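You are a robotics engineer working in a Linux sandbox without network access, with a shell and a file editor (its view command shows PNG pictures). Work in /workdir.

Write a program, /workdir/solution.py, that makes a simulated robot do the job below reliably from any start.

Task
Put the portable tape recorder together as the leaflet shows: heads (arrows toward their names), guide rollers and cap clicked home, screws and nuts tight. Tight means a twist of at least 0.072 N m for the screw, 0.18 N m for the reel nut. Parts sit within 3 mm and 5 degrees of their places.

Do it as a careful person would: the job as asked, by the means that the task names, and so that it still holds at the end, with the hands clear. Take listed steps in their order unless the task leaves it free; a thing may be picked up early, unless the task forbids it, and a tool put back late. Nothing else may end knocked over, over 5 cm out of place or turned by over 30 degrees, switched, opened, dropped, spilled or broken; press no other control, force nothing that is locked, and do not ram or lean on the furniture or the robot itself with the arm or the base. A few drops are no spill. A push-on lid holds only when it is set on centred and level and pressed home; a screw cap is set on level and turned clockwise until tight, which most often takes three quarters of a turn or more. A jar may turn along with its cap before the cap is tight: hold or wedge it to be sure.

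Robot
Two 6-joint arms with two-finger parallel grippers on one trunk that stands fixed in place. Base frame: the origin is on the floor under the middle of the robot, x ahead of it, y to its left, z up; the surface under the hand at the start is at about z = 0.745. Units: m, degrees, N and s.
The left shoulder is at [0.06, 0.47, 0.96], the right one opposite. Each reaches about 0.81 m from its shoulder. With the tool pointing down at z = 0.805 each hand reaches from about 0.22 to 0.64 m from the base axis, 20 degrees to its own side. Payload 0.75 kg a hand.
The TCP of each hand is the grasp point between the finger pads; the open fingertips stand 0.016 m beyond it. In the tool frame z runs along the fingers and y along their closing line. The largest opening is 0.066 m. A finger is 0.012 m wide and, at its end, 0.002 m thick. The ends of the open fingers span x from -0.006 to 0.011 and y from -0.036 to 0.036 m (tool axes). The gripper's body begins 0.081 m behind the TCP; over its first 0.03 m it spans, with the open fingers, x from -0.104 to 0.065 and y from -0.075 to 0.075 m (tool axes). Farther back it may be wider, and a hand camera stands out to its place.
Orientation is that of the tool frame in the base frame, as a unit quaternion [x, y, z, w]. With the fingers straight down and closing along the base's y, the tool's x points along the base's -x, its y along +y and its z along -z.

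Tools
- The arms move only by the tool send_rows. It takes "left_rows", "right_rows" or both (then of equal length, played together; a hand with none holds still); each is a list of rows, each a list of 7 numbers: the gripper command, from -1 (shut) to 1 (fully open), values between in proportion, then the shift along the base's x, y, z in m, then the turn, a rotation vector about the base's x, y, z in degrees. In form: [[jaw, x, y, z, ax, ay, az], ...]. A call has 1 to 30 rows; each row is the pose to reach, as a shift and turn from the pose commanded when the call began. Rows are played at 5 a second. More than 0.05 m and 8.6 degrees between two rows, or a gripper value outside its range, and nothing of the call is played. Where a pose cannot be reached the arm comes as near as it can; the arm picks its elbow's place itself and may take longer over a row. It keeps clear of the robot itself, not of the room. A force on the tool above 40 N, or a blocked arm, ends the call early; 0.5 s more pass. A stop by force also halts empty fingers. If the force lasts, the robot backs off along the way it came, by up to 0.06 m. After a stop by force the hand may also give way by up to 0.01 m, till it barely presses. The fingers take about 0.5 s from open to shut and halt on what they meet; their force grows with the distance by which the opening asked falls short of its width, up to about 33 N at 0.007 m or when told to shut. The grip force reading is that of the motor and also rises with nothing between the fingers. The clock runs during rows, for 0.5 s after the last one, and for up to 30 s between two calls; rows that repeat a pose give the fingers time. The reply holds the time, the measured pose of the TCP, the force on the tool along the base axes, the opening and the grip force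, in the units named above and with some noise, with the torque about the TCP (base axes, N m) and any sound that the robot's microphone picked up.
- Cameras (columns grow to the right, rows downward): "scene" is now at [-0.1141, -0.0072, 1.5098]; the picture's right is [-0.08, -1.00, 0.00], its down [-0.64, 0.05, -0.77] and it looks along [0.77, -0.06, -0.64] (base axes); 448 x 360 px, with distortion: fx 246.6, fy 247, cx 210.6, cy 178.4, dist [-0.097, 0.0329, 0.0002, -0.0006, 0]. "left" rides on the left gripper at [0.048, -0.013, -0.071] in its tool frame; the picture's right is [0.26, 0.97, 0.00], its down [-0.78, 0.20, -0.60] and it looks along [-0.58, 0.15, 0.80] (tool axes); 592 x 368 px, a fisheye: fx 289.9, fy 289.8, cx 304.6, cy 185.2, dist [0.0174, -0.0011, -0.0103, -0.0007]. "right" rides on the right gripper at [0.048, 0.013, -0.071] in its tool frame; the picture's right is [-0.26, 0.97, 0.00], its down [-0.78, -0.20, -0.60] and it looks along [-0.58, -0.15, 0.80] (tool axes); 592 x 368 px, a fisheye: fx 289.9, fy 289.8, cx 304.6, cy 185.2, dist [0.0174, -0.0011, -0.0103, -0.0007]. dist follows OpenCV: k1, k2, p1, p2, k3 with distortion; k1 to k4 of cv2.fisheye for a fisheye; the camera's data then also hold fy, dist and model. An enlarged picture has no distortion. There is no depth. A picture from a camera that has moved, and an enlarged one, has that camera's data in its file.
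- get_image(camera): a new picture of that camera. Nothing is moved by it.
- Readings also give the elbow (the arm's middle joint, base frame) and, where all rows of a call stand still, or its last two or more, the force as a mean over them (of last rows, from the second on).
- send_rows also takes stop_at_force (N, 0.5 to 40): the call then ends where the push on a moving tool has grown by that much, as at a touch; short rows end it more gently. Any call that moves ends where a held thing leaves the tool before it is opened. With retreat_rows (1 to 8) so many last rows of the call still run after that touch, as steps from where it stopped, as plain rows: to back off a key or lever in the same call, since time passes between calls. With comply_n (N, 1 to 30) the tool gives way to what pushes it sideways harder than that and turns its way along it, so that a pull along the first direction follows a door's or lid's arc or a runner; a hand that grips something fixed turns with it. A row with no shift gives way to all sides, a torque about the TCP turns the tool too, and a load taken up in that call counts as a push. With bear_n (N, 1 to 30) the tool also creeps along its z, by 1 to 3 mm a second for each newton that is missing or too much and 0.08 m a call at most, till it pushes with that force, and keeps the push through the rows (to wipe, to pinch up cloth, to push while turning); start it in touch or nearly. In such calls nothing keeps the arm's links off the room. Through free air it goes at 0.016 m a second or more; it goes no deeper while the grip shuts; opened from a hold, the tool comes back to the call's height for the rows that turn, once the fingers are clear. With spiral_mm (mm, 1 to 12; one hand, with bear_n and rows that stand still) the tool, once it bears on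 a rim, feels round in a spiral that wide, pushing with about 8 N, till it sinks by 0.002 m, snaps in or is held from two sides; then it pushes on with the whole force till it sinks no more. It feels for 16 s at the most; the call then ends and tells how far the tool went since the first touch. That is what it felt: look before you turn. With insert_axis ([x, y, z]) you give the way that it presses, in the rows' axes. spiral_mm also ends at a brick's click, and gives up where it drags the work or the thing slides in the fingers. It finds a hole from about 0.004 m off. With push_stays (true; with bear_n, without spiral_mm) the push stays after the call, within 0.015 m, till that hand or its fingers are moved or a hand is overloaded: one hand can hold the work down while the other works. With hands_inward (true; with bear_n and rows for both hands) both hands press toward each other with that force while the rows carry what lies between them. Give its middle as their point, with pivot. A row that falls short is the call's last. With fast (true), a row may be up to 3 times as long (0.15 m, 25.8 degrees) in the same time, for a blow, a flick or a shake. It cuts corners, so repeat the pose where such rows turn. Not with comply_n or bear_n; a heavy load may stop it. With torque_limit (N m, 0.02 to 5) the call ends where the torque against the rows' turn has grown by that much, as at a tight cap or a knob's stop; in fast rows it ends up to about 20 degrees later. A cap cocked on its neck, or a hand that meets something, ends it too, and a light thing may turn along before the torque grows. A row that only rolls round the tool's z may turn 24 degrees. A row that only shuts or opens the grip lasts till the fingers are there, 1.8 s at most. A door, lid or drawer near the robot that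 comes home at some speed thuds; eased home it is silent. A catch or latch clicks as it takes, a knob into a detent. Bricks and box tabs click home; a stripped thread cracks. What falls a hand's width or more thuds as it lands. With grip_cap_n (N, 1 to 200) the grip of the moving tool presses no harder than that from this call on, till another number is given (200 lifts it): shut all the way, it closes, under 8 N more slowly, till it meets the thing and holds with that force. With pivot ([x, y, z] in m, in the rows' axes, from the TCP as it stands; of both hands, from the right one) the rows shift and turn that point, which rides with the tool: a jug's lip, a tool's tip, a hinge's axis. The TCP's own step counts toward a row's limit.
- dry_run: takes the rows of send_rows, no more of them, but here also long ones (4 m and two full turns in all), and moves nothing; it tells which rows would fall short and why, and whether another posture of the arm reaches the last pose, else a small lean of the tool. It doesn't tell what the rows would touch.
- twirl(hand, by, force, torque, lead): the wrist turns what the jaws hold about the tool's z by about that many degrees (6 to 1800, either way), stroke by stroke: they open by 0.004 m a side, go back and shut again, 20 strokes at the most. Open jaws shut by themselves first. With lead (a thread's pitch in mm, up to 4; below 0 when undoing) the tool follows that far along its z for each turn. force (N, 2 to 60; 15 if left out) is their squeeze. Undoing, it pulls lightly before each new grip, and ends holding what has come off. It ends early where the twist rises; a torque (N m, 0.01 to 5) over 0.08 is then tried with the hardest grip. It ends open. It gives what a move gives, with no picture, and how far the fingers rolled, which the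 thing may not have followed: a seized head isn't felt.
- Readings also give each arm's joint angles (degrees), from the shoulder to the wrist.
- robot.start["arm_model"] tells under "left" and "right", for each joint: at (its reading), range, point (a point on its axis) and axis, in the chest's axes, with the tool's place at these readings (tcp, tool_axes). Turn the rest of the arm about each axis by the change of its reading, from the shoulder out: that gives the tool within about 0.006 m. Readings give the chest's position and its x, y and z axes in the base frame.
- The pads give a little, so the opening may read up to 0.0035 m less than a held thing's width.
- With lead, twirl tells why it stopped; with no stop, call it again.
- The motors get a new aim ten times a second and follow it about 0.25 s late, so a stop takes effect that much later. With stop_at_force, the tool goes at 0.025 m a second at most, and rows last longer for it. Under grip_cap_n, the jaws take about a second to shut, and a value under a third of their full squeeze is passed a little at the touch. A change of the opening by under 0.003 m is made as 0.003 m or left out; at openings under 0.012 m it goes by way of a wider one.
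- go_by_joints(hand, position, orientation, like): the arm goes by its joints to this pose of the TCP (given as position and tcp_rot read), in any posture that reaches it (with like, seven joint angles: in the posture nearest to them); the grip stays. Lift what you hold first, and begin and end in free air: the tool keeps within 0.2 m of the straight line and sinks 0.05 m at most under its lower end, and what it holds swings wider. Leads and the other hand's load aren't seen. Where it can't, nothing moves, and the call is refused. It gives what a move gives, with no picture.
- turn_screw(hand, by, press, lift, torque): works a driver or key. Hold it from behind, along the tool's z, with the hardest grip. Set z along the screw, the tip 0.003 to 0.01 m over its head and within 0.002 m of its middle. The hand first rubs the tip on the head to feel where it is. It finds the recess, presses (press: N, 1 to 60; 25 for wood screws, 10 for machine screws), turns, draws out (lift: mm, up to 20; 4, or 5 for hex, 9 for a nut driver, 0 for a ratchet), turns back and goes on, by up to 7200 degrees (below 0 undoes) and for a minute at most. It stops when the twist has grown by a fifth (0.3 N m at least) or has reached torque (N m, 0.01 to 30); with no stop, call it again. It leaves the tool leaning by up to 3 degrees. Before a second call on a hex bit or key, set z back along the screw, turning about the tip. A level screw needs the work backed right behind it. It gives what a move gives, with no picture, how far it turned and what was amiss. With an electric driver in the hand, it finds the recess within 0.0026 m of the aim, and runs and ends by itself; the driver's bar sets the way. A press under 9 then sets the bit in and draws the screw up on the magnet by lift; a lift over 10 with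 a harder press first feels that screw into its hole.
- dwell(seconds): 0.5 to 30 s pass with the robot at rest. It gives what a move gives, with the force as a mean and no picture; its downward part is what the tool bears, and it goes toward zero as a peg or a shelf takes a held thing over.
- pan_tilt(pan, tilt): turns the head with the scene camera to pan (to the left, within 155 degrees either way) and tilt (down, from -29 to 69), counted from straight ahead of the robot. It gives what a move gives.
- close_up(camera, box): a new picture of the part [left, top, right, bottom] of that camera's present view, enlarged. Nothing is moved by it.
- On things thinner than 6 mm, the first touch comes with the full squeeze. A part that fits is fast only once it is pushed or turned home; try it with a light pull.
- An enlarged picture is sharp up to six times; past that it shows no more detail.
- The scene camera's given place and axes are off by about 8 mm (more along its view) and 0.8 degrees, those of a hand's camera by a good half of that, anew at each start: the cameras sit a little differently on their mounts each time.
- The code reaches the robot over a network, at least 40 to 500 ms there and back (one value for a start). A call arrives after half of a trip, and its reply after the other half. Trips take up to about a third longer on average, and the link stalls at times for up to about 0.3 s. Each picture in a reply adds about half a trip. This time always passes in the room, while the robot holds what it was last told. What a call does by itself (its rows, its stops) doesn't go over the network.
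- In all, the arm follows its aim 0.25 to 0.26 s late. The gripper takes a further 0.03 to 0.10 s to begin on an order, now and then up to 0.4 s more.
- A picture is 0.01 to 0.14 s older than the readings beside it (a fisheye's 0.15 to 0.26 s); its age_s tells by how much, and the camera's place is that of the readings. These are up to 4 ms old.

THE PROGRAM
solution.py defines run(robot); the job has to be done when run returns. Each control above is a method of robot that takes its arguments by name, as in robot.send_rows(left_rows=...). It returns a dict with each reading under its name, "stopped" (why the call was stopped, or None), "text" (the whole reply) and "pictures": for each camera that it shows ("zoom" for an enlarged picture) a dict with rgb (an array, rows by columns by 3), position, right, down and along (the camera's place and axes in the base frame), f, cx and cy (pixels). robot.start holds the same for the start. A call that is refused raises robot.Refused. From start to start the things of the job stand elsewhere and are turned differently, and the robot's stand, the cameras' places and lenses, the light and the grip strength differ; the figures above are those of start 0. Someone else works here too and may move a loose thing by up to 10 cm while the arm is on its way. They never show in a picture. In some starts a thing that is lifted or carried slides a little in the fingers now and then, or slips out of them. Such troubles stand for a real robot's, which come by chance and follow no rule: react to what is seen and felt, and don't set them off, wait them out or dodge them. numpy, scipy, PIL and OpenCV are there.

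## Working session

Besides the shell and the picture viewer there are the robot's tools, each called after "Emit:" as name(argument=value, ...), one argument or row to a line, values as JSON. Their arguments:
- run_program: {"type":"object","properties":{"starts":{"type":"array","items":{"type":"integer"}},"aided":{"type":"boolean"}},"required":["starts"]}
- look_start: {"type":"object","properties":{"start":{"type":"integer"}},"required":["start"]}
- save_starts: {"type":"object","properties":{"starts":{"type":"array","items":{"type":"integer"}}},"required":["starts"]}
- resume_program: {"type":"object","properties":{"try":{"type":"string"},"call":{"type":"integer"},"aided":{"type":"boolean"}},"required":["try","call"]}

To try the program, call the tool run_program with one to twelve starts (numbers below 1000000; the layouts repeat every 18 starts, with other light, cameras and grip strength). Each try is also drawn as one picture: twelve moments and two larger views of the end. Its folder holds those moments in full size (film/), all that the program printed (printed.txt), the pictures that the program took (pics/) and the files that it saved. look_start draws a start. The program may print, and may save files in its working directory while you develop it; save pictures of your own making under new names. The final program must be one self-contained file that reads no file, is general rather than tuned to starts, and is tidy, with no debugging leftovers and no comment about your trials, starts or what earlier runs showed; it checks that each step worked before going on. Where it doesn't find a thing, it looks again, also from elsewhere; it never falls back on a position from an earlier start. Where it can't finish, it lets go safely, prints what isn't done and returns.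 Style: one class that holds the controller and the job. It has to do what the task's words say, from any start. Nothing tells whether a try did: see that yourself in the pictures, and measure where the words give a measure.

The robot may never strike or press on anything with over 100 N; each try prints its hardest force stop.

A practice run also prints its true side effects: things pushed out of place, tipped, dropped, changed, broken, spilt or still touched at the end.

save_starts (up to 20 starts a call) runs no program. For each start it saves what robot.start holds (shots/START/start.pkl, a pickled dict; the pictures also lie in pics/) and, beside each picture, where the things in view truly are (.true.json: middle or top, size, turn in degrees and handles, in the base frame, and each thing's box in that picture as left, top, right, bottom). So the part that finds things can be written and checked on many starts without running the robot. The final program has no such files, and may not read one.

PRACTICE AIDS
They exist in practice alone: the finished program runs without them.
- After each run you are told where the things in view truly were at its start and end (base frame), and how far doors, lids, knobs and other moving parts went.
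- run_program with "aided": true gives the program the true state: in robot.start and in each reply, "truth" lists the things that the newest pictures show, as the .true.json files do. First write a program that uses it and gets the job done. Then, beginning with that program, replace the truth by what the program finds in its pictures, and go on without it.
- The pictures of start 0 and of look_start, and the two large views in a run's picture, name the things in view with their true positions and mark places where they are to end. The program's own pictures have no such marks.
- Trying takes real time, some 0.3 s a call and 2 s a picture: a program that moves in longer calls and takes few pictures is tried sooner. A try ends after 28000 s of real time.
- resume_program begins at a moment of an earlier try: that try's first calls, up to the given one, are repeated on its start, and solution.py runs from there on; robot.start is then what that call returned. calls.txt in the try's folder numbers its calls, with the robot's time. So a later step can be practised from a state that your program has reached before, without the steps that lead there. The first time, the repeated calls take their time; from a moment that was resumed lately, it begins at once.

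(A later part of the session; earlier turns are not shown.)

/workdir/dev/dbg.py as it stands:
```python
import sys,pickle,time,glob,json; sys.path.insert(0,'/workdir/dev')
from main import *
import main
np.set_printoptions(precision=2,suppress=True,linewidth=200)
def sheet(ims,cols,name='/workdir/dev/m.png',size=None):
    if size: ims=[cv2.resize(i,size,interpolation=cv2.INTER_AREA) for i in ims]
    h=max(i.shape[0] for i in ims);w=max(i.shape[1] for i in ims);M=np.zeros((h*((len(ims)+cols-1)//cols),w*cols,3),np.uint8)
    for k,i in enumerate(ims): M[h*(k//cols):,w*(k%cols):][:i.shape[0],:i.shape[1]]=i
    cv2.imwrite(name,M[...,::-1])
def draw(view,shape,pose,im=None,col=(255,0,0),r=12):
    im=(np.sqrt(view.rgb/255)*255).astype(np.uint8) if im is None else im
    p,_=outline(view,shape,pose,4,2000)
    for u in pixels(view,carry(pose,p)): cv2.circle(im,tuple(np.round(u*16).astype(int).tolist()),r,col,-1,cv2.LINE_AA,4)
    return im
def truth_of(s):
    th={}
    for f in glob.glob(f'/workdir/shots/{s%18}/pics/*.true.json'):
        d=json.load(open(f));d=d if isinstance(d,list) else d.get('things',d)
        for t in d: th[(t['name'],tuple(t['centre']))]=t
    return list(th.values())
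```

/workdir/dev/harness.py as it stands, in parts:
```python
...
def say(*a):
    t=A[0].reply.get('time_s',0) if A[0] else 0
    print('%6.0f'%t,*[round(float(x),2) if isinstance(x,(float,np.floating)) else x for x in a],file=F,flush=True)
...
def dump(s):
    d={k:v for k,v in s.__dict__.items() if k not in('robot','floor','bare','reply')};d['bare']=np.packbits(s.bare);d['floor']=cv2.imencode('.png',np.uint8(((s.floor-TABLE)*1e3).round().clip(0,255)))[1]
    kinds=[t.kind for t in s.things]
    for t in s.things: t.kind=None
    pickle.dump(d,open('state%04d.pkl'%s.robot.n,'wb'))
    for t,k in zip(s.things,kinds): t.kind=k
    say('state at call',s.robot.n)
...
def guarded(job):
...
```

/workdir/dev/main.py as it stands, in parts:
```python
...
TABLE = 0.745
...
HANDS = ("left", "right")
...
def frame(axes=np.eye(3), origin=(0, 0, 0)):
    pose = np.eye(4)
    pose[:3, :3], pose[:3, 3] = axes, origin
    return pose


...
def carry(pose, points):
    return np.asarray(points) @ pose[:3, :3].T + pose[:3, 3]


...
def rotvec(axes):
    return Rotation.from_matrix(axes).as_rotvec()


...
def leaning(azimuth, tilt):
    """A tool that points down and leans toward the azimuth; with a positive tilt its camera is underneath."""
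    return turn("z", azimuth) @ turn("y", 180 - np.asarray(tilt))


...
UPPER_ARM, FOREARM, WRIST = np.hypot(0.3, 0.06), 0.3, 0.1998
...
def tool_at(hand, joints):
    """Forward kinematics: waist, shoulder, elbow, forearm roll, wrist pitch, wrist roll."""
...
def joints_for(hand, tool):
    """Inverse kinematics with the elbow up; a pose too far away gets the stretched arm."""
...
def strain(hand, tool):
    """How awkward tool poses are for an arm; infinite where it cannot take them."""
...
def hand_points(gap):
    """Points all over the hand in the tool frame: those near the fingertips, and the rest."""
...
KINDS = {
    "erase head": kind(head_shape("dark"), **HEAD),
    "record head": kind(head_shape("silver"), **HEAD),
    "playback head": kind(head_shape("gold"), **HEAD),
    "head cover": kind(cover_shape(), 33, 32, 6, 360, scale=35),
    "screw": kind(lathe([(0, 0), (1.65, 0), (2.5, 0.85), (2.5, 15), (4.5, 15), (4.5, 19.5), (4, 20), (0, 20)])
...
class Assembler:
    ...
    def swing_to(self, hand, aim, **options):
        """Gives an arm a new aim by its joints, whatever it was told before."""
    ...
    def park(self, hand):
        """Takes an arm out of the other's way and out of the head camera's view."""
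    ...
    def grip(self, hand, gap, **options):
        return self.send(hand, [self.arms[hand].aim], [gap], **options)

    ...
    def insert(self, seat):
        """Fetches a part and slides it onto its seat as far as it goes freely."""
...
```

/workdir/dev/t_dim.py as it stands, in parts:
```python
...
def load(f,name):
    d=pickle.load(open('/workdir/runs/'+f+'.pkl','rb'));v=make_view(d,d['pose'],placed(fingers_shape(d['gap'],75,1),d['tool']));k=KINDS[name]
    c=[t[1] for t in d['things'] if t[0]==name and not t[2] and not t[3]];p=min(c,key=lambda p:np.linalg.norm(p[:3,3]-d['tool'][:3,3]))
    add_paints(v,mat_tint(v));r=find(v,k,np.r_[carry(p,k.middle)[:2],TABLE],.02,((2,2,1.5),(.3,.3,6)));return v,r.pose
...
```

```bash
cd /workdir; cat dev/harness.py dev/exp5.py dev/exp6.py; cat dev/sub.py dev/build.py; cat /tmp/tf.py
```

```text
"""dev only: logging wrappers round the program"""
import os,traceback
from dbg import *
START=int(os.getcwd().split('start')[-1]) if 'start' in os.getcwd() else -1
F=open('log.txt','w') if START>=0 else sys.stdout
CALLS=[];N=[0];A=[None];PICS=[]
def say(*a):
    t=A[0].reply.get('time_s',0) if A[0] else 0
    print('%6.0f'%t,*[round(float(x),2) if isinstance(x,(float,np.floating)) else x for x in a],file=F,flush=True)
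def mmdeg(s): return (np.array(s)*[1e3,1e3,1e3,57.3,57.3,57.3]).round(1)
def save(im,tag):
    N[0]+=1;n=f'v{N[0]:03d}_{tag}.jpg'.replace(' ','_');cv2.imwrite(n,im[...,::-1],[1,88]);return n
def wrap(name,before=None,after=None,cls=None):
    cls=cls or main.Assembler;f=getattr(cls,name)
    def g(*a,**k):
        c=before(*a,**k) if before else None
        r=f(*a,**k)
        if after: after(c,r,*a,**k)
        return r
    setattr(cls,name,g)
FITS=[];VIEW=[None]
def flush():
    v=VIEW[0]
    if v is not None:
        n=save(v.im,v.hand);VIEW[0]=None
def _look(c,v,s,*a,**k):
    flush();v.im=(np.sqrt(v.rgb/255)*255).astype(np.uint8);VIEW[0]=v;say('look',v.hand,'-> v%03d'%(N[0]+1))
    pickle.dump(dict(rgb=v.rgb,f=v.f,cx=v.centre[0],cy=v.centre[1],pose=v.pose,tool=s.tool(v.hand),gap=s.gap(v.hand),rec=s.recorder(),things=[(t.name,t.pose,bool(t.seat),t is s.held) for t in s.things]),open('v%03d.pkl'%(N[0]+1),'wb'))
_fit=main.fit
def fit_(view,shape,guess,cov,keep=4):
    t=time.process_time();r=_fit(view,shape,guess,cov,keep);FITS.append((r,mmdeg(apart(guess,r.pose)),time.process_time()-t));return r
main.fit=fit_
def _obs(c,r,s,view,shape,predict,least):
    f,d,t=FITS[-1];say('  rec' if shape is RECORDER.shape else '  fingers',r,f.score,f.points,d,'%.1fs'%t)
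    draw(view,shape,view.pose@predict(s.errors),VIEW[0].im,(255,0,0) if r else (255,0,255),9)
def _rest0(s,view,thing,reach): return thing.pose.copy()
def _rest(c,r,s,view,thing,reach):
    f=max(FITS[-5 if reach else -1:],key=lambda f:-np.linalg.norm(f[0].pose[:3,3]-thing.pose[:3,3]))[0]
    say('  rest',thing.name,r,f.score,'moved',(carry(thing.pose,thing.kind.middle)-carry(c,thing.kind.middle))*1e3,'at',carry(thing.pose,thing.kind.middle)*1e3,'tilt',tilt_of(thing.pose));draw(view,thing.kind.shape,thing.pose,view.im,(0,255,0),9)
def _held0(s,view,*a): return s.held.pose.copy()
def _held(c,r,s,view,*a):
    f=FITS[-1][0];h=s.held;g=(0,0,h.kind.grip*MM)
    say('  held',f.score,'grip at',carry(h.pose,g)*1e3,'slid',(carry(h.pose,g)-carry(c,g))*1e3,np.degrees(rotvec(h.pose[:3,:3]@c[:3,:3].T)).round(1),'gap',s.gap(view.hand));draw(view,h.kind.shape,s.tool(view.hand)@h.pose,view.im,(0,255,0),9)
def _send0(s,hand,*a,**k): return s.arms[hand].aim.copy(),s.joints(hand)
def _send(c,r,s,hand,aims,gaps=None,**k):
    CALLS.append(dict(hand=hand,aim0=c[0],q0=c[1],aims=np.array(aims),q=s.joints(hand),lead=s.arms[hand].rising.copy(),F=s.reply[hand+'_ft_force'],M=s.reply[hand+'_moment'],t=s.reply['time_s'],w=s.gap(hand),stopped=r,caller=traceback.extract_stack()[-4].name))
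    if r: say('  !!',r[:150])
def _settle0(s,*a,**k): return len(CALLS)
def _settle(c,r,s,hand,goal,within,*a,**k): say('  settle',len(CALLS)-c,'calls, miss',(carry(s.tool(hand),(0,0,.015))-carry(goal,(0,0,.015)))*1e3,'of',within)
def _take0(s,thing,leg): say('TAKE',thing.name,leg.hand,'lean',leg.lean,'cost',leg.cost,'rise',leg.rise,'last',leg.last,'end',leg.end[:3,3],round(yaw_of(leg.end)),round(tilt_of(leg.end)))
def _grip(c,r,s,hand,gap,**k): say('  grip',gap,'->',s.gap(hand),s.reply[hand+'_gripper_force'])
def install():
    wrap('look',None,_look);wrap('observe',None,_obs);wrap('sight_resting',_rest0,_rest);wrap('sight_held',_held0,_held);wrap('send',_send0,_send);wrap('settle',_settle0,_settle);wrap('take',_take0);wrap('grip',None,_grip)
def from_truth(s):
    T=truth_of(START);t=[t for t in T if 'tape' in t['name']][0]
    s.surveyed=frame(origin=[*t['centre'][:2],TABLE+DECK])@turn('z',t['yaw'])@shift(0,5.5);s.doubt[PLACE,PLACE]=spread((4,4,1),(.1,.1,1))
    return T
class Counting:
    def __init__(s,robot): s.r=robot;s.n=0;s.start=robot.start;s.Refused=getattr(robot,'Refused',Exception)
    def __getattr__(s,name):
        f=getattr(s.r,name)
        def g(**k):
            r=f(**k);s.n+=1
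            if name!='close_up':
                extra=[l for l in r.get('text','').split('\n') if l and not l.startswith(('time_s','left_','right_','chest','head pan','left joints allow','right joints allow','stopped in','stops so far'))]
                if extra: say('  ##',s.n,extra)
            return r
        return g
def dump(s):
    d={k:v for k,v in s.__dict__.items() if k not in('robot','floor','bare','reply')};d['bare']=np.packbits(s.bare);d['floor']=cv2.imencode('.png',np.uint8(((s.floor-TABLE)*1e3).round().clip(0,255)))[1]
    kinds=[t.kind for t in s.things]
    for t in s.things: t.kind=None
    pickle.dump(d,open('state%04d.pkl'%s.robot.n,'wb'))
    for t,k in zip(s.things,kinds): t.kind=k
    say('state at call',s.robot.n)
def restore(s,path):
    d=pickle.load(open(path,'rb'));s.__dict__.update(d);s.bare=np.unpackbits(d['bare'])[:MAP_SIZE[0]*MAP_SIZE[1]].reshape(MAP_SIZE)>0;s.floor=np.float32(cv2.imdecode(d['floor'],0)*MM+TABLE)
    s.robot.n=int(path[-8:-4])
    for t in s.things:
        t.kind={**KINDS,**CLUTTER}[t.name]
        if t.seat: t.seat=min(LEAFLET,key=lambda x:(x.name!=t.name)+abs(x.pose-t.seat.pose).sum())
def guarded(job):
    def run(robot):
        install();robot=Counting(robot)
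        if robot.start['time_s']>0:
            s=object.__new__(main.Assembler);s.robot=robot;s.reply=robot.start
        else: s=main.Assembler(robot)
        A[0]=s
        try: job(s)
        except Exception: say(traceback.format_exc())
        flush();pickle.dump(CALLS,open('calls.pkl','wb'));say('end',np.degrees(s.errors[0:6]),mmdeg(s.errors[6:12]),np.degrees(s.errors[12:18]),mmdeg(s.errors[18:24]),mmdeg(s.errors[30:]),'cpu',time.process_time())
    return run
def truth_things(s,T):
    for t in T:
        if t['name'] in KINDS:
            k=KINDS[t['name']];s.things.append(SimpleNamespace(name=t['name'],kind=k,pose=frame(origin=[*t['centre'][:2],TABLE])@turn('z',t['yaw'])@k.rests[0],seat=None,level=TABLE))
def quick_survey(s):
    T=from_truth(s);truth_things(s,T)
    for h in HANDS: s.park(h)
    s.bare[:130]=False;s.bare[:,:330]=False;s.bare[600:]=False;s.bare[:,1200:]=False
    pic=stitch([l['pic'] for l in pickle.load(open(f'/workdir/runs/009_start{START%18}/log.pkl','rb')) if l['tag']=='tile'])
    v=make_view(pic,camera_pose(pic));add_paints(v,mat_tint(v));r=find_recorder(v);v.pose=s.surveyed@inv(r.pose)@v.pose
    found,_=find_things(v,['block','screwdriver','reel nut','reel nut'],TABLE,table_mask(v)&~silhouette(v,RECORDER.shape,s.surveyed))
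    s.things=[t for t in s.things if t.name!='reel nut']
    for n,f in found: s.things.append(SimpleNamespace(name=n,kind={**KINDS,**CLUTTER}[n],pose=f.pose,seat=None,level=TABLE))
from harness import *
import harness
def off(s,hand):
    t=s.held;P=inv(s.recorder())@s.tool(hand)@t.pose;return (P[:3,3]-CUR[0].pose[:3,3])*1e3,round(float(tilt_of(P)),1)
CUR=[None]
def _f(c,r,s,hand,tools,gaps=None,pushes=None,**k):
    who=traceback.extract_stack()[-3].name
    if who in('slide','press','swing'):
        say('   ',who,len(tools),'push',None if pushes is None else round(float(pushes[-1])),*(off(s,hand) if s.held else [((inv(s.recorder())@s.tool(hand)@TIP)[:3,3]-CUR[0].pose[:3,3])*1e3]),'F',np.round(s.reply[hand+'_ft_force']),'M',s.reply[hand+'_moment'])
def _i(c,r,s,hand,t):
    say('  INSPECT',t.name,r,(t.pose-t.seat.pose)[:3,3]*1e3,'yaw',yaw_of(t.pose),'tilt',tilt_of(t.pose),'truth',[(np.round((carry(inv(TR[0]),x['centre'])-t.seat.pose[:3,3]-t.kind.middle)*1e3,1).tolist(),x['yaw'],x['tilt']) for x in s.reply.get('truth',[]) if x['name']==t.name and x['centre'][2]>.81])
    draw(VIEW[0],t.kind.shape,s.pose_of(t),VIEW[0].im,(0,255,0),9)
TR=[None]
def strokes(s,thing,n):
    st=best_stroke(thing.kind,s.upright(thing),s.reliefs(thing),np.where(TURNS<0,200/abs(TURNS+.01),np.inf),True);hand=st.hand
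    T=s.upright(thing)@st.grasp;say('STROKE',hand,st.by,st.cost,'tilt',180-tilt_of(T))
    s.clasp(thing,st);y0=yaw_of(thing.pose);wide=thing.kind.width+12;still=0;h0=s.height_of(thing)
    for i in range(n):
        T=s.tool(hand);c=(s.recorder()@thing.seat.pose)[:3,3];ms=[]
        for k in range(3):
            s.swing(hand,thing.seat,st.by/3,0.3,3);t=s.tool(hand);ms.append(np.dot(s.reply[hand+'_moment'],t[:3,2]))
        say('  stroke',i,'dz',(s.tool(hand)-T)[2,3]*1e3,'Mtool',np.array(ms))
        s.grip(hand,wide);E=s.tool(hand)
        s.glide(hand,[shift(z=min(j+1,4)*2)@swung(E,c,-st.by*a) for j,a in enumerate(np.linspace(0,1,int(-st.by/8)+2)[1:])])
        s.inspect(hand,thing);thing.pose=frame(origin=thing.pose[:3,3])@turn('z',y0)
        if i%3==0: dump(s)
        still=still+1 if s.height_of(thing)<1.2 else 0
        if still>2+300/-st.by: break
        s.settle(hand,s.upright(thing)@st.grasp,1,4);s.grip(hand,0)
    s.unclasp(hand,thing)
SETS={0:[3,4],1:[11,13,15],2:[6,7,8,9],3:[1,2]}
def job(s):
    wrap('follow',None,_f);wrap('inspect',None,_i)
    quick_survey(s);TR[0]=s.surveyed.copy()
    for h in HANDS: s.calibrate(h)
    for i in SETS[START//18%4]:
        seat=CUR[0]=LEAFLET[i];say('=====',seat.name);dump(s)
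        thing=s.insert(seat);dump(s)
        if seat.task=='click': s.click(thing)
        if seat.task=='screw': strokes(s,thing,14)
run=guarded(job)
from harness import *
import exp5
def body(s):
    hand='left';base=s.read_pose(hand)
    def test(tag,poses):
        for p in poses:
            row=[1,*(p[:3,3]-base[:3,3]),*np.degrees(rotvec(p[:3,:3]@base[:3,:3].T))]
            t=s.robot.r.dry_run(left_rows=[[float(x) for x in row]])['text'];pts=carry(p,np.vstack(hand_points(66)))
            say(tag,p[:3,3],'low',[round((pts[pts[:,0]<x,2].min(initial=9)-TABLE)*1e3) for x in(.16,.19,.22,.25,.28)],'body' in t,t[:0] if 'body' not in t else t[t.index('body'):][:40])
    base=tool_at(hand,s.arms[hand].aim)
    test('vert',[frame(origin=(x,.1,z))@leaning(-60,0) for x in(.15,.18,.21,.24) for z in (.765,.79,.82)])
    for tag,az,tl in(('under',0,45),('above',180,-45),('u60',0,60),('a60',180,-60),('side',-50,45),('sidea',130,-45)):
        test(tag,[frame(origin=(x,.1,.76))@leaning(az,tl) for x in(.27,.3,.33,.36,.39)])
    say(s.robot.r.dry_run(left_rows=[[1,0,0,0,0,0,0]])['text'][:300])
def job(s):
    restore(s,{23:'/workdir/runs/021_start23/state0338.pkl',6:'/workdir/runs/021_start6/state0267.pkl'}[START])
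    exp5.TR[0]=s.surveyed.copy();wrap('inspect',None,exp5._i)
    thing=[t for t in s.things if t.seat and t.seat.task=='screw'][0];seat=thing.seat
    st=best_stroke(thing.kind,s.upright(thing),s.reliefs(thing),np.where(TURNS<0,200/abs(TURNS+.01),np.inf),True);hand=st.hand
    s.clasp(thing,st);y0=yaw_of(thing.pose);wide=thing.kind.width+12;h=s.height_of(thing);c=(s.recorder()@seat.pose)[:3,3]
    def T(a,h): return s.recorder()@seat.pose@shift(z=h)@turn('z',y0+a)@st.grasp
    A=np.linspace(0,st.by,int(-st.by/8)+2);n=len(A)
    for i in range(15):
        h=max(h-.25,0);ms=[]
        for part in np.array_split(A,2):
            s.follow(hand,[T(a,h) for a in part],pushes=[2]*len(part));t=s.tool(hand);M=np.array(s.reply[hand+'_moment']);F=np.array(s.reply[hand+'_ft_force']);ms+=[M@t[:3,2],(M+np.cross(t[:3,3]-c,F))[2],np.degrees(s.arms[hand].aim-s.joints(hand))[5]]
        z=(inv(T(st.by,0))@s.tool(hand));say('stroke',i,'Mtool,Mz,lag6',np.array(ms),'dz',(s.tool(hand)-T(st.by,0))[2,3]*1e3,'gap',s.gap(hand))
        s.glide(hand,[T(st.by,h)]*2+[T(a,h+3) for a in A[::-1]],wide)
        if i%2: s.inspect(hand,thing)
        s.settle(hand,T(0,h),1.2,4);s.grip(hand,0)
    s.unclasp(hand,thing)
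    if START==6: s.park('left');s.follow('left',line(s.tool('left'),frame(origin=(.35,.2,.95))@leaning(-30,0),40));body(s)
run=guarded(job)
"""usage: from sub import sub; sub('e_robot', old, new)"""
import glob,os
def sub(name,old,new,count=1):
    p=glob.glob(f'/workdir/dev/src/{name}*.py')[0] if '/' not in name else name
    s=open(p).read();assert s.count(old)>=1,('missing',old[:70]);assert count!=1 or s.count(old)==1,('many',old[:70])
    open(p,'w').write(s.replace(old,new))
def cut(name,start,end,new):
    p=glob.glob(f'/workdir/dev/src/{name}*.py')[0] if '/' not in name else name
    s=open(p).read();a=s.index(start);b=s.index(end,a+1) if end else len(s);open(p,'w').write(s[:a]+new+s[b:])
def build(): os.system('python3 /workdir/dev/build.py')
import glob
open('/workdir/dev/main.py','w').write(''.join(open(f).read() for f in sorted(glob.glob('/workdir/dev/src/*.py'))))
import sys,os;sys.path.insert(0,'/workdir/dev')
from fake import *
import harness,importlib
exp=importlib.import_module(sys.argv[1])
real=harness._fit
harness._fit=lambda v,s,g,c,k=4: SimpleNamespace(pose=g,score=.9,information=np.eye(6)*1e6,points=100) if hasattr(v,'hand') or v.size[0]==592 else real(v,s,g,c,k)
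rf=main.find
def find(v,t,p,*a):
    if not hasattr(v,'hand'): return rf(v,t,p,*a)
    th=min(harness.A[0].things,key=lambda x:np.linalg.norm(x.pose[:2,3]-p[:2]));return main.fit(v,t.shape,th.pose,None)
main.find=find
main.Assembler.check_grip=lambda s,h: None
f=Fake(harness.START);f.width=lambda:.018
exp.run(f)
```

```bash
cd /workdir; cat > dev/exp7.py <<'E'
from harness import *
def job(s):
    for h in HANDS: s.park(h)
    hand='left';base=tool_at(hand,s.arms[hand].aim)
    out=[]
    for y in (0.0,0.15,0.3):
      for tag,az,tl in(('v',-60,0),('v180',120,0),('u30',0,30),('a30',180,-30),('u45',0,45),('a45',180,-45),('u60',0,60),('a60',180,-60),('s45',-50,45),('sa45',130,-45),('s60',-50,60),('sa60',130,-60),('t45',-90,45),('ta45',90,-45)):
        xs=np.arange(.45,.155,-.01)
        poses=[frame(origin=(x,y,.762))@leaning(az,tl) for x in xs]
        rows=[[1,*(p[:3,3]-base[:3,3]),*np.degrees(rotvec(p[:3,:3]@base[:3,:3].T))] for p in poses]
        try: t=s.robot.r.dry_run(left_rows=[[float(x) for x in r] for r in rows])['text']
        except Exception as e: t=str(e)
        out.append((y,tag,az,tl,t))
    pickle.dump(out,open('body.pkl','wb'))
run=guarded(job)
E
cat > solution.py <<'E'
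import sys
sys.path.insert(0,'/workdir/dev')
from exp7 import run
E
```

```text
(no output)
```

Emit:
run_program(
  starts=[2],
  aided=true,
)

```text
start 2: the program ran to its end; ended at 23 s after 44 calls; force stops 0; side effects: none; picture: runs/024_start2/film.png
truly, at the start (base frame, m): portable tape recorder middle [0.514, -0.05, 0.798], turned -90.0 degrees; head cover middle [0.358, -0.173, 0.762], turned -92.0 degrees; reel table middle [0.482, 0.183, 0.752], turned 44.0 degrees; empty reel middle [0.636, 0.228, 0.75], turned -152.0 degrees; reel table middle [0.282, -0.384, 0.752], turned -173.0 degrees; empty reel middle [0.552, -0.285, 0.75], turned -4.0 degrees; pinch roller middle [0.421, -0.38, 0.753], turned 92.0 degrees; erase head middle [0.279, -0.03, 0.754], turned -80.0 degrees; record head middle [0.383, 0.179, 0.754], turned 34.0 degrees; playback head middle [0.363, -0.02, 0.754], turned 38.0 degrees; screw middle [0.333, -0.06, 0.748], turned 86.0 degrees; screw middle [0.266, 0.232, 0.749], turned 41.0 degrees; guide roller middle [0.364, 0.075, 0.754], turned -112.0 degrees; guide roller middle [0.383, -0.291, 0.754], turned 160.0 degrees; roller cap middle [0.438, 0.252, 0.751], turned -80.0 degrees; reel nut middle [0.398, 0.343, 0.752], turned -12.0 degrees
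truly, at the end (base frame, m): portable tape recorder middle [0.514, -0.05, 0.798], turned -90.0 degrees; head cover middle [0.358, -0.173, 0.762], turned -92.0 degrees; reel table middle [0.482, 0.183, 0.752], turned 44.0 degrees; empty reel middle [0.636, 0.228, 0.75], turned -152.0 degrees; reel table middle [0.282, -0.384, 0.752], turned -173.0 degrees; empty reel middle [0.552, -0.285, 0.75], turned -4.0 degrees; pinch roller middle [0.421, -0.38, 0.753], turned 92.0 degrees; erase head middle [0.279, -0.03, 0.754], turned -80.0 degrees; record head middle [0.383, 0.179, 0.754], turned 34.0 degrees; playback head middle [0.363, -0.02, 0.754], turned 38.0 degrees; screw middle [0.333, -0.06, 0.748], turned 86.0 degrees; screw middle [0.266, 0.232, 0.749], turned 41.0 degrees; guide roller middle [0.364, 0.075, 0.754], turned -112.0 degrees; guide roller middle [0.383, -0.291, 0.754], turned 160.0 degrees; roller cap middle [0.438, 0.252, 0.751], turned -80.0 degrees; reel nut middle [0.398, 0.343, 0.752], turned -12.0 degrees
```

```bash
cd /workdir/runs/024_start2; python3 -c "
import pickle
o=pickle.load(open('body.pkl','rb'));print(o[4][4][:1500]);print(o[7][4][:1500])"
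```

```text
left hand would fall short: row 16, 17, 18, 19, 20, 21, 22, 23, 24, 25, 26, 27, 28, 29, 30 (row 16: the arm would meet the robot's body; short by 0.005 m and 0.0 degrees; no clear posture reaches the last pose from here)
left hand would fall short: row 1, 10, 11, 12, 13, 14, 15, 16, 17, 18, 19, 20, 21, 22, 23, 24, 25, 26, 27, 28, 29, 30 (row 1: the arm can't take that pose from this posture; short by 0.344 m and 60.0 degrees; no clear posture reaches the last pose from here)
```

```bash
cd /workdir/runs/024_start2; cat > /tmp/b.py <<'E'
import pickle,re,sys
sys.path.insert(0,'/workdir/dev')
from main import *
o=pickle.load(open('body.pkl','rb'));xs=np.arange(.45,.155,-.01)
for y,tag,az,tl,t in o:
    m=re.search(r'row ([\d, ]+) \(row \d+: ([^;]+)',t)
    if not m: print(y,tag,t[:60]);continue
    rows=[int(r) for r in m.group(1).split(',')];r=30
    while r-1 in rows: r-=1
    p=frame(origin=(xs[r-1],y,.762))@leaning(az,tl);pts=carry(p,np.vstack(hand_points(66)));w=p[:3,3]-WRIST*p[:3,2]
    print(y,tag,rows[0],'x %.2f'%xs[r-1],m.group(2)[:22],'wrist',w.round(3),'minx %.3f'%pts[:,0].min(),'low',[round((pts[pts[:,0]<x,2].min(initial=9)-TABLE)*1e3) for x in(.13,.16,.19,.22)],'strain',strain('left',p).round(1))
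E
python3 /tmp/b.py
```

```text
0.0 v 1 x 0.24 joint 2 at its end (1  wrist [0.24  0.    0.962] minx 0.165 low [8255, 8255, 37, 1] strain 0.0
0.0 v180 1 x 0.36 joint 2 at its end (1  wrist [ 0.36  -0.     0.962] minx 0.284 low [8255, 8255, 8255, 8255] strain inf
0.0 u30 19 x 0.27 the arm would meet the wrist [0.17  0.    0.935] minx 0.137 low [8255, 148, 48, 48] strain 0.1
0.0 a30 1 x 0.45 joint 6 at its end (1  wrist [0.35  0.    0.935] minx 0.293 low [8255, 8255, 8255, 8255] strain 0.1
0.0 u45 16 x 0.30 the arm would meet the wrist [0.159 0.    0.903] minx 0.129 low [143, 115, 36, 23] strain 0.2
0.0 a45 1 x 0.45 joint 6 at its end (1  wrist [0.309 0.    0.903] minx 0.279 low [8255, 8255, 8255, 8255] strain 0.0
0.0 u60 10 x 0.36 the arm would meet the wrist [0.187 0.    0.862] minx 0.162 low [8255, 8255, 94, 74] strain 0.3
0.0 a60 1 x 0.36 the arm can't take tha wrist [0.187 0.    0.862] minx 0.162 low [8255, 8255, 94, -23] strain 0.1
0.0 s45 18 x 0.28 the arm would meet the wrist [0.189 0.108 0.903] minx 0.145 low [8255, 143, 60, 23] strain 1.7
0.0 sa45 4 x 0.42 joint 4 at its end (1  wrist [0.329 0.108 0.903] minx 0.285 low [8255, 8255, 8255, 8255] strain inf
0.0 s60 1 x 0.30 joint 6 at its end (1  wrist [0.189 0.133 0.862] minx 0.148 low [8255, 94, 50, 7] strain inf
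0.0 sa60 1 x 0.45 joint 4 at its end (1  wrist [0.339 0.133 0.862] minx 0.298 low [8255, 8255, 8255, 8255] strain inf
0.0 t45 21 x 0.25 the arm would meet the wrist [0.25  0.141 0.903] minx 0.175 low [8255, 8255, 34, 0] strain 1.2
0.0 ta45 21 x 0.25 the arm would meet the wrist [0.25  0.141 0.903] minx 0.175 low [8255, 8255, 31, 4] strain 0.9
0.15 v 22 x 0.24 the arm would meet the wrist [0.24  0.15  0.962] minx 0.165 low [8255, 8255, 37, 1] strain 0.0
0.15 v180 21 x 0.25 joint 6 at its end (1  wrist [0.25  0.15  0.962] minx 0.174 low [8255, 8255, 61, 1] strain inf
0.15 u30 19 x 0.27 the arm would meet the wrist [0.17  0.15  0.935] minx 0.137 low [8255, 148, 48, 48] strain 0.3
0.15 a30 1 x 0.45 joint 6 at its end (1  wrist [0.35  0.15  0.935] minx 0.293 low [8255, 8255, 8255, 8255] strain 0.2
0.15 u45 16 x 0.30 the arm would meet the wrist [0.159 0.15  0.903] minx 0.129 low [143, 115, 36, 23] strain 0.5
0.15 a45 1 x 0.33 joint 6 at its end (1  wrist [0.189 0.15  0.903] minx 0.159 low [8255, 143, 11, 11] strain 0.2
0.15 u60 11 x 0.35 the arm would meet the wrist [0.177 0.15  0.862] minx 0.152 low [8255, 94, 74, 74] strain 0.7
0.15 a60 1 x 0.45 joint 4 at its end (1  wrist [0.277 0.15  0.862] minx 0.252 low [8255, 8255, 8255, 8255] strain 0.4
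0.15 s45 12 x 0.34 joint 6 at its end (1  wrist [0.249 0.258 0.903] minx 0.205 low [8255, 8255, 8255, 143] strain inf
0.15 sa45 13 x 0.33 joint 4 at its end (1  wrist [0.239 0.258 0.903] minx 0.195 low [8255, 8255, 8255, 19] strain inf
0.15 s60 8 x 0.38 joint 6 at its end (1  wrist [0.269 0.283 0.862] minx 0.228 low [8255, 8255, 8255, 8255] strain inf
0.15 sa60 12 x 0.34 joint 4 at its end (1  wrist [0.229 0.283 0.862] minx 0.188 low [8255, 8255, 94, 74] strain inf
0.15 t45 21 x 0.25 the arm would meet the wrist [0.25  0.291 0.903] minx 0.175 low [8255, 8255, 34, 0] strain 1.1
0.15 ta45 21 x 0.25 the arm would meet the wrist [0.25  0.291 0.903] minx 0.175 low [8255, 8255, 31, 4] strain 0.6
0.3 v 22 x 0.24 the arm would meet the wrist [0.24  0.3   0.962] minx 0.165 low [8255, 8255, 37, 1] strain 0.6
0.3 v180 22 x 0.24 the arm would meet the wrist [0.24  0.3   0.962] minx 0.164 low [8255, 8255, 37, 1] strain 1.1
0.3 u30 19 x 0.27 the arm would meet the wrist [0.17  0.3   0.935] minx 0.137 low [8255, 148, 48, 48] strain 1.8
0.3 a30 1 x 0.45 joint 6 at its end (1  wrist [0.35  0.3   0.935] minx 0.293 low [8255, 8255, 8255, 8255] strain inf
0.3 u45 17 x 0.29 joint 6 at its end (1  wrist [0.149 0.3   0.903] minx 0.119 low [143, 115, 36, 23] strain inf
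0.3 a45 1 x 0.45 joint 4 at its end (1  wrist [0.309 0.3   0.903] minx 0.279 low [8255, 8255, 8255, 8255] strain 0.8
0.3 u60 5 x 0.41 joint 6 at its end (1  wrist [0.237 0.3   0.862] minx 0.212 low [8255, 8255, 8255, 94] strain inf
0.3 a60 1 x 0.45 joint 4 at its end (1  wrist [0.277 0.3   0.862] minx 0.252 low [8255, 8255, 8255, 8255] strain 0.8
0.3 s45 12 x 0.34 joint 6 at its end (1  wrist [0.249 0.408 0.903] minx 0.205 low [8255, 8255, 8255, 143] strain inf
0.3 sa45 17 x 0.29 the arm would meet the wrist [0.199 0.408 0.903] minx 0.155 low [8255, 143, 11, 11] strain inf
0.3 s60 5 x 0.41 joint 6 at its end (1  wrist [0.299 0.433 0.862] minx 0.258 low [8255, 8255, 8255, 8255] strain inf
0.3 sa60 16 x 0.30 the arm would meet the wrist [0.189 0.433 0.862] minx 0.148 low [8255, 94, -23, -26] strain inf
0.3 t45 21 x 0.25 joint 6 at its end (1  wrist [0.25  0.441 0.903] minx 0.175 low [8255, 8255, 34, 0] strain inf
0.3 ta45 21 x 0.25 the arm would meet the wrist [0.25  0.441 0.903] minx 0.175 low [8255, 8255, 31, 4] strain 1.2
```

```bash
cd /workdir; grep -n "tile" -B3 -A6 dev/exp_old.py dev/exp1.py dev/exp2.py 2>/dev/null | head -70; cat dev/t_surv.py dev/dbg.py dev/fake.py; python3 - <<'E'
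import pickle
L=pickle.load(open('/workdir/runs/009_start2/log.pkl','rb'))
for l in L:
    if l['tag']=='tile': p=l['pic'];print(p['rgb'].shape,round(p['f']),round(p['cx']),round(p['cy']),end='; ')
E
```

```text
dev/exp_old.py-25-        for y in np.linspace(v.min(),v.max()-H,int(np.ceil((v.max()-v.min())/(H-4)))):
dev/exp_old.py-26-            for x in np.linspace(u.min(),u.max()-W,int(np.ceil((u.max()-u.min())/(W-4)))):
dev/exp_old.py-27-                x=min(max(x,0),448-W)
dev/exp_old.py:28:                b.snap('scene',[int(x),int(y),int(x)+W,int(y)+H],'tile')
dev/exp_old.py-29-    if st==18:
dev/exp_old.py-30-        b.jump('left',[.36,.2,1.0],tool_R(-90,53))
dev/exp_old.py-31-        for roll in (0,90,180-10,-90):
dev/exp_old.py-32-            b.jump('right',[.36,-.08,.93],tool_R(90,0,roll) if roll!=170 else tool_R(90,0,130))
dev/exp_old.py-33-            b.snap('left',[150,0,450,300],'gripper');b.log[-1]['r']=b.r
dev/exp_old.py-34-        b.jaw['right']=-1;line(b,'right',b.cmd['right'][0],4)
from dbg import *
ims=[]
for s in map(int,sys.argv[1:]):
    L=pickle.load(open(f'runs/009_start{s}/log.pkl','rb'));pic=stitch([l['pic'] for l in L if l['tag']=='tile']);t0=time.time()
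    v=make_view(pic,camera_pose(pic));add_paints(v,mat_tint(v));r=find_recorder(v);T=truth_of(s)
    t=[t for t in T if 'tape' in t['name']][0];R=frame(origin=[*t['centre'][:2],TABLE+DECK])@turn('z',t['yaw'])@shift(0,5.5)
    print(s,'rec',round(r.colour,2),round(r.score,2),apart(R,r.pose)*[1e3,1e3,1e3,57,57,57],round(time.time()-t0,1))
    v.pose=R@inv(r.pose)@v.pose;im=draw(v,RECORDER.shape,R)
    found,left=find_things(v,[x.name for x in LEAFLET]+list(CLUTTER),TABLE,table_mask(v)&~silhouette(v,RECORDER.shape,R))
    out=[]
    for n,f in found:
        k={**KINDS,**CLUTTER}[n];c=carry(f.pose,k.middle);e=min([np.linalg.norm(c[:2]-t['centre'][:2])*1e3 for t in T if t['name']==n],default=-1)
        out.append(f"{''.join(w[:2] for w in n.split())}:{f.colour:.2f}/{f.score:.2f}/{e:.0f}");draw(v,k.shape,f.pose,im);cv2.putText(im,n[:6],tuple(np.int32(pixels(v,c)+(15,-15)).tolist()),0,.6,(255,255,0),2)
    print('  ',len(found),' '.join(out),round(time.time()-t0,1));ims.append(im)
sheet(ims[:2],1)
import sys,pickle,time,glob,json; sys.path.insert(0,'/workdir/dev')
from main import *
import main
np.set_printoptions(precision=2,suppress=True,linewidth=200)
def sheet(ims,cols,name='/workdir/dev/m.png',size=None):
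    if size: ims=[cv2.resize(i,size,interpolation=cv2.INTER_AREA) for i in ims]
    h=max(i.shape[0] for i in ims);w=max(i.shape[1] for i in ims);M=np.zeros((h*((len(ims)+cols-1)//cols),w*cols,3),np.uint8)
    for k,i in enumerate(ims): M[h*(k//cols):,w*(k%cols):][:i.shape[0],:i.shape[1]]=i
    cv2.imwrite(name,M[...,::-1])
def draw(view,shape,pose,im=None,col=(255,0,0),r=12):
    im=(np.sqrt(view.rgb/255)*255).astype(np.uint8) if im is None else im
    p,_=outline(view,shape,pose,4,2000)
    for u in pixels(view,carry(pose,p)): cv2.circle(im,tuple(np.round(u*16).astype(int).tolist()),r,col,-1,cv2.LINE_AA,4)
    return im
def truth_of(s):
    th={}
    for f in glob.glob(f'/workdir/shots/{s%18}/pics/*.true.json'):
        d=json.load(open(f));d=d if isinstance(d,list) else d.get('things',d)
        for t in d: th[(t['name'],tuple(t['centre']))]=t
    return list(th.values())
"""a kinematic stand-in for the robot: catches coding errors only"""
import os,sys
sys.path.insert(0,'/workdir/dev')
from dbg import *
class Fake:
    def __init__(s,n):
        s.start=pickle.load(open(f'/workdir/shots/{n%18}/start.pkl','rb'));s.r=dict(s.start,stopped=None,text='')
        s.p={h:frame(Rotation.from_quat(s.r[h+'_tcp_rot']).as_matrix(),s.r[h+'_position']) for h in HANDS}
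    def set(s,h,p):
        s.p[h]=p;q=joints_for(h,p);p=tool_at(h,q);q=np.degrees(q);m=-1 if h=='left' else 1
        s.r=dict(s.r);s.r.update({h+'_position':p[:3,3],h+'_tcp_rot':Rotation.from_matrix(p[:3,:3]).as_quat(),h+'_joint angles':[m*q[0],q[1],0,q[2],m*q[3],q[4],m*q[5]]});return s.r
    def go_by_joints(s,hand,position,orientation,like=None): return s.set(hand,frame(Rotation.from_quat(orientation).as_matrix(),position))
    def send_rows(s,**k):
        for h in HANDS:
            if h+'_rows' in k:
                R=np.array([[0]*7]+k[h+'_rows']);assert len(R)<=31
                assert np.linalg.norm(np.diff(R[:,1:4],axis=0),axis=1).max()<=.05
                Q=Rotation.from_rotvec(R[:,4:],degrees=True);assert np.degrees((Q[1:]*Q[:-1].inv()).magnitude()).max()<=8.6
                s.set(h,frame(Q[-1].as_matrix()@s.p[h][:3,:3],s.p[h][:3,3]+R[-1,1:4]));s.r["text"]="snap";s.r[h+'_width']=(R[-1,0]+1)*.033 if R[-1,0]>-1 else s.width();s.r['time_s']+=.2*(len(R)-1)+.7
        return s.r
    def close_up(s,camera,box): return dict(pictures=dict(zoom=dict(rgb=np.random.randint(60,70,(592,592,3)).astype(np.uint8),f=442,cx=296,cy=350)))
(358, 448, 3) 1182 892 229; (358, 448, 3) 1248 572 231; (358, 448, 3) 1275 227 231; (358, 448, 3) 1245 -123 231; (358, 448, 3) 1176 -442 229; (358, 448, 3) 1172 888 -38; (358, 448, 3) 1239 571 -45; (358, 448, 3) 1266 227 -47; (358, 448, 3) 1236 -122 -45; (358, 448, 3) 1166 -438 -37; 
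```

```bash
cd /workdir; sed -n 15,28p dev/exp_old.py; cat > /tmp/ext.py <<'E'
import sys;sys.path.insert(0,'/workdir/dev')
from dbg import *
for s in range(18):
    T=truth_of(s);P=np.array([t['centre'] for t in T if t['name'] in KINDS]);r=[t for t in T if 'tape' in t['name']][0]
    p=pickle.load(open(f'/workdir/shots/{s}/start.pkl','rb'))['pictures']['scene']
    print(s,len(P),P.min(0)[:2],P.max(0)[:2],'rec',np.round(r['centre'][:2],2),r['yaw'],'cam',np.round(p['position'],2),round(p['f']),round(p['cx']),round(p['cy']),sorted({t['name'] for t in T if t['name'] not in KINDS and 'tape r' not in t['name']}))
E
python3 /tmp/ext.py
```

```text
    b.save()
def job(b,st,robot):
    if st<18:
        b.jump('left',[.2,.68,1.0],tool_R(55,0));b.jump('right',[.2,-.68,1.0],tool_R(-55,0))
        robot.pan_tilt(pan=0,tilt=48)
        p=b.snap('scene',None,'full')
        P=np.array([[x,y,z] for x in(.22,.82) for y in(-.56,.56) for z in (.745,.76)])-p['position']
        u=P@p['right']/(P@p['along'])*p['f']+p['cx'];v=P@p['down']/(P@p['along'])*p['f']+p['cy']
        print(u.min(),u.max(),v.min(),v.max(),file=F)
        W,H=90,72
        for y in np.linspace(v.min(),v.max()-H,int(np.ceil((v.max()-v.min())/(H-4)))):
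            for x in np.linspace(u.min(),u.max()-W,int(np.ceil((u.max()-u.min())/(W-4)))):
                x=min(max(x,0),448-W)
                b.snap('scene',[int(x),int(y),int(x)+W,int(y)+H],'tile')
0 15 [ 0.31 -0.44] [0.66 0.28] rec [ 0.58 -0.11] -91.0 cam [-0.11 -0.01  1.51] 247 211 178 []
1 15 [ 0.32 -0.33] [0.68 0.41] rec [0.55 0.01] -87.0 cam [-0.12  0.01  1.5 ] 260 211 178 []
2 15 [ 0.27 -0.38] [0.64 0.34] rec [ 0.51 -0.05] -90.0 cam [-0.13  0.    1.48] 258 211 178 []
3 15 [ 0.27 -0.38] [0.57 0.36] rec [ 0.54 -0.06] -81.0 cam [-0.13 -0.    1.49] 215 211 178 []
4 15 [ 0.35 -0.42] [0.72 0.33] rec [ 0.64 -0.07] 75.0 cam [-0.12 -0.02  1.5 ] 252 211 178 []
5 15 [ 0.24 -0.29] [0.68 0.46] rec [0.52 0.05] -90.0 cam [-0.13 -0.01  1.49] 227 211 178 []
6 15 [ 0.3  -0.38] [0.64 0.37] rec [ 0.59 -0.04] -92.0 cam [-0.13 -0.01  1.49] 225 211 178 []
7 15 [ 0.29 -0.39] [0.62 0.35] rec [ 0.51 -0.05] -90.0 cam [-0.13 -0.01  1.48] 224 211 178 []
8 15 [ 0.3  -0.35] [0.59 0.36] rec [0.54 0.02] -90.0 cam [-0.12  0.01  1.5 ] 262 211 178 []
9 15 [ 0.24 -0.35] [0.58 0.32] rec [ 0.56 -0.05] -86.0 cam [-0.12  0.    1.5 ] 258 211 178 []
10 15 [ 0.34 -0.24] [0.67 0.47] rec [0.66 0.1 ] -94.0 cam [-0.12  0.01  1.51] 223 211 178 []
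11 15 [ 0.28 -0.34] [0.6  0.39] rec [ 0.51 -0.  ] -91.0 cam [-0.13  0.01  1.48] 253 211 178 []
12 15 [ 0.3  -0.38] [0.72 0.35] rec [ 0.58 -0.03] -77.0 cam [-0.12 -0.01  1.5 ] 258 211 178 []
13 15 [ 0.23 -0.35] [0.53 0.34] rec [0.52 0.02] -93.0 cam [-0.13  0.01  1.48] 198 211 178 []
14 15 [ 0.31 -0.27] [0.69 0.42] rec [0.58 0.07] -93.0 cam [-0.12  0.    1.5 ] 230 211 178 []
15 15 [ 0.25 -0.27] [0.61 0.44] rec [0.53 0.07] -91.0 cam [-0.13  0.02  1.48] 215 211 178 []
16 15 [ 0.26 -0.41] [0.57 0.29] rec [ 0.51 -0.07] -90.0 cam [-0.12 -0.01  1.5 ] 242 211 178 []
17 15 [ 0.24 -0.29] [0.63 0.4 ] rec [ 0.53 -0.01] -93.0 cam [-0.12 -0.    1.5 ] 243 211 178 []
```

```bash
cd /workdir; cat > dev/exp7.py <<'E'
from harness import *
import re
def job(s):
    for h in HANDS: s.park(h)
    hand='left';y=.1
    for tag,az,tl in(('v0',0,0),('v-90',-90,0),('v-45',-45,0),('out15',0,-15),('out30',0,-30),('out45',0,-45),('side-90',-90,30),('o-135',-135,20),('o-135b',-135,35),('a30',180,-30),('a45',180,-45),('a60',180,-58)):
        xs=np.arange(.36 if tl<-25 and az==180 else .30,0,-.005)[:30]
        s.swing_to(hand,joints_for(hand,frame(origin=(.4,y,.95))@leaning(az,tl)));base=tool_at(hand,s.arms[hand].aim)
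        for jaw in (1,-.2):
            poses=[frame(origin=(x,y,.762))@leaning(az,tl) for x in xs]
            rows=[[jaw,*(p[:3,3]-base[:3,3]),*np.degrees(rotvec(p[:3,:3]@base[:3,:3].T))] for p in poses]
            if jaw<0: s.grip(hand,26)
            else: s.grip(hand,66)
            try: t=s.robot.r.dry_run(left_rows=[[float(x) for x in r] for r in rows])['text']
            except Exception as e: t=str(e)
            m=re.search(r'\(row (\d+): ([^;]+)',t)
            say(tag,jaw,('%.3f '%xs[int(m.group(1))-1]+m.group(2)) if m else t[:80])
run=guarded(job)
E
cat > /tmp/ext.py <<'E'
import sys;sys.path.insert(0,'/workdir/dev')
from dbg import *
for s in range(18):
    print(s,[(t['name'],t['centre'][:2],t['yaw']) for t in truth_of(s) if t['centre'][0]<.275])
E
python3 /tmp/ext.py
```

```text
0 []
1 []
2 [('screw', [0.266, 0.232], 41.0)]
3 [('playback head', [0.274, 0.196], 132.0)]
4 []
5 [('guide roller', [0.263, -0.291], -76.0), ('roller cap', [0.245, -0.04], 43.0)]
6 []
7 []
8 []
9 [('screw', [0.243, -0.106], -176.0)]
10 []
11 []
12 []
13 [('pinch roller', [0.226, -0.352], -175.0), ('guide roller', [0.254, 0.288], -131.0)]
14 []
15 [('capstan sleeve', [0.249, -0.102], -26.0), ('playback head', [0.262, 0.137], 168.0)]
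16 [('roller cap', [0.258, 0.243], -174.0)]
17 [('roller cap', [0.244, 0.145], 145.0)]
```

Emit:
run_program(
  starts=[13],
  aided=true,
)

```text
start 13: the program ran to its end; ended at 64 s after 62 calls; force stops 0; side effects: none; picture: runs/025_start13/film.png
truly, at the start (base frame, m): portable tape recorder middle [0.52, 0.018, 0.798], turned -93.0 degrees; head cover middle [0.36, -0.083, 0.762], turned -96.0 degrees; reel table middle [0.391, 0.345, 0.752], turned -135.0 degrees; empty reel middle [0.534, 0.311, 0.75], turned 44.0 degrees; reel table middle [0.365, -0.292, 0.752], turned 42.0 degrees; empty reel middle [0.519, -0.236, 0.75], turned 98.0 degrees; capstan sleeve middle [0.297, -0.189, 0.755], turned 177.0 degrees; pinch roller middle [0.226, -0.352, 0.753], turned -175.0 degrees; erase head middle [0.304, 0.171, 0.754], turned -168.0 degrees; record head middle [0.3, 0.012, 0.754], turned 172.0 degrees; playback head middle [0.418, 0.216, 0.754], turned 2.0 degrees; screw middle [0.363, 0.022, 0.748], turned -111.0 degrees; screw middle [0.399, -0.185, 0.748], turned -108.0 degrees; guide roller middle [0.254, 0.288, 0.754], turned -131.0 degrees; guide roller middle [0.293, -0.321, 0.754], turned 38.0 degrees; roller cap middle [0.297, 0.065, 0.751], turned -54.0 degrees
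truly, at the end (base frame, m): portable tape recorder middle [0.52, 0.018, 0.798], turned -93.0 degrees; head cover middle [0.36, -0.083, 0.762], turned -96.0 degrees; reel table middle [0.391, 0.345, 0.752], turned -135.0 degrees; empty reel middle [0.534, 0.311, 0.75], turned 44.0 degrees; reel table middle [0.365, -0.292, 0.752], turned 42.0 degrees; empty reel middle [0.519, -0.236, 0.75], turned 98.0 degrees; capstan sleeve middle [0.297, -0.189, 0.755], turned 177.0 degrees; pinch roller middle [0.226, -0.352, 0.753], turned -175.0 degrees; erase head middle [0.304, 0.171, 0.754], turned -168.0 degrees; record head middle [0.3, 0.012, 0.754], turned 172.0 degrees; playback head middle [0.418, 0.216, 0.754], turned 2.0 degrees; screw middle [0.363, 0.022, 0.748], turned -111.0 degrees; screw middle [0.399, -0.185, 0.748], turned -108.0 degrees; guide roller middle [0.254, 0.288, 0.754], turned -131.0 degrees; guide roller middle [0.293, -0.321, 0.754], turned 38.0 degrees; roller cap middle [0.297, 0.065, 0.751], turned -54.0 degrees
```

```bash
cd /workdir; grep -v "grip\|##" runs/025_start13/log.txt | cut -c1-110
```

```text
    10 v0 1 0.230 the arm would meet the robot's body
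    12 v0 -0.2 0.230 the arm would meet the robot's body
    15 v-90 1 0.245 the arm would meet the robot's body
    17 v-90 -0.2 0.245 the arm would meet the robot's body
    20 v-45 1 0.235 the arm would meet the robot's body
    22 v-45 -0.2 0.235 the arm would meet the robot's body
    25 out15 1 0.185 the arm would meet the robot's body
    26 out15 -0.2 0.185 the arm would meet the robot's body
    29 out30 1 0.180 the arm would meet the robot's body
    31 out30 -0.2 0.180 the arm would meet the robot's body
    33 out45 1 0.180 the arm would meet the robot's body
    34 out45 -0.2 0.180 the arm would meet the robot's body
    38 side-90 1 0.250 the arm would meet the robot's body
    40 side-90 -0.2 0.250 the arm would meet the robot's body
    43 o-135 1 0.220 the arm would meet the robot's body
    45 o-135 -0.2 0.215 the arm would meet the robot's body
    47 o-135b 1 0.210 the arm would meet the robot's body
    49 o-135b -0.2 0.205 the arm would meet the robot's body
    53 a30 1 0.330 the arm would meet the robot's body
    54 a30 -0.2 0.330 the arm would meet the robot's body
    57 a45 1 0.335 the arm would meet the robot's body
    59 a45 -0.2 0.335 the arm would meet the robot's body
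    62 a60 1 0.350 the arm would meet the robot's body
    64 a60 -0.2 0.350 the arm would meet the robot's body
    64 end [0. 0. 0. 0. 0. 0.] [0. 0. 0. 0. 0. 0.] [0. 0. 0. 0. 0. 0.] [0. 0. 0. 0. 0. 0.] [0. 0. 0. 0. 0. 0.]
```

```bash
cd /workdir; grep -h "##\|!!" runs/02[1-3]*/log.txt | sed 's/^ *[0-9]* *//; s/## [0-9]* //' | sed 's/[0-9.]\+/N/g' | cut -c1-260 | sort | uniq -c | sort -rn | head -20; grep -h "body" -B6 -A6 runs/021*/log.txt | cut -c1-220 | head -40
```

```text
      4 !! stopped in row N (right hand): the force on the tool passed its limit at N N (the readings are from after the stop); the commanded pose is now the me
      3 ['heard: snap']
      3 ["left hand out of reach, approached as far as the arm can: row N (row N: the arm would meet the robot's body; short by N m and N degrees)"]
      1 !! stopped in row N (left hand): the force on the tool passed its limit at N N (the readings are from after the stop); the commanded pose is now the me
   200 ===== screw
   200 state at call 113
   200 TAKE screw left lean 80 cost 3.43 rise 0.0 last False end [0.45 0.29 0.75] 45 81
   206 look left -> v014
   206   rest screw False 0.58 moved [ 1.6  -1.96  0.37] at [299.6   57.04 749.25] tilt 80.87
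   206 TAKE screw left lean 40 cost 1.15 rise 0.0 last True end [0.46 0.13 0.83] -80 0
   206   ## 117 ["left hand out of reach, approached as far as the arm can: row 20 (row 20: the arm would meet the robot's body; short by 0.002 m and 4.0 degrees)"]
   213 look left -> v015
   213   rest screw True 0.52 moved [ 0.93  1.35 -0.67] at [300.52  58.39 748.58] tilt 81.0
   213   ## 120 ["left hand out of reach, approached as far as the arm can: row 1 (row 1: the arm would meet the robot's body; short by 0.032 m and 7.0 degrees)"]
   215 Traceback (most recent call last):
  File "/workdir/dev/harness.py", line 89, in run
    try: job(s)
         ~~~^^^
  File "/workdir/dev/exp5.py", line 38, in job
    thing=s.insert(seat);dump(s)
--
   151   rec True 0.88 162 [ 0.1 -0.1 -0.1  0.1 -0.1 -0.1] 0.0s
   151   INSPECT head cover 0.93 [0.66 0.06 0.52] yaw -0.13 tilt 0.57 truth [([0.9, -0.1, 0.5], -92.0, 0)]
   151 state at call 74
   151 ===== screw
   151 state at call 74
   151 TAKE screw left lean 40 cost 1.34 rise 0.0 last True end [0.54 0.05 0.83] -42 0
   164   ## 78 ["left hand out of reach, approached as far as the arm can: row 7 (row 7: the arm would meet the robot's body; short by 0.011 m and 5.0 degrees)"]
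   167 look left -> v012
   167   rest screw False 0.7 moved [ 3.21  4.3  -0.37] at [301.21   1.3  748.51] tilt 81.08
   167 TAKE screw right lean 50 cost 1.98 rise 0.0 last True end [0.54 0.05 0.83] 68 0
   180 look right -> v013
   180   rest screw True 0.62 moved [-1.67 -2.39  0.35] at [299.54  -1.1  748.85] tilt 80.99
   183   settle 2 calls, miss [ 0.55 -0.08  0.02] of 1.5
```

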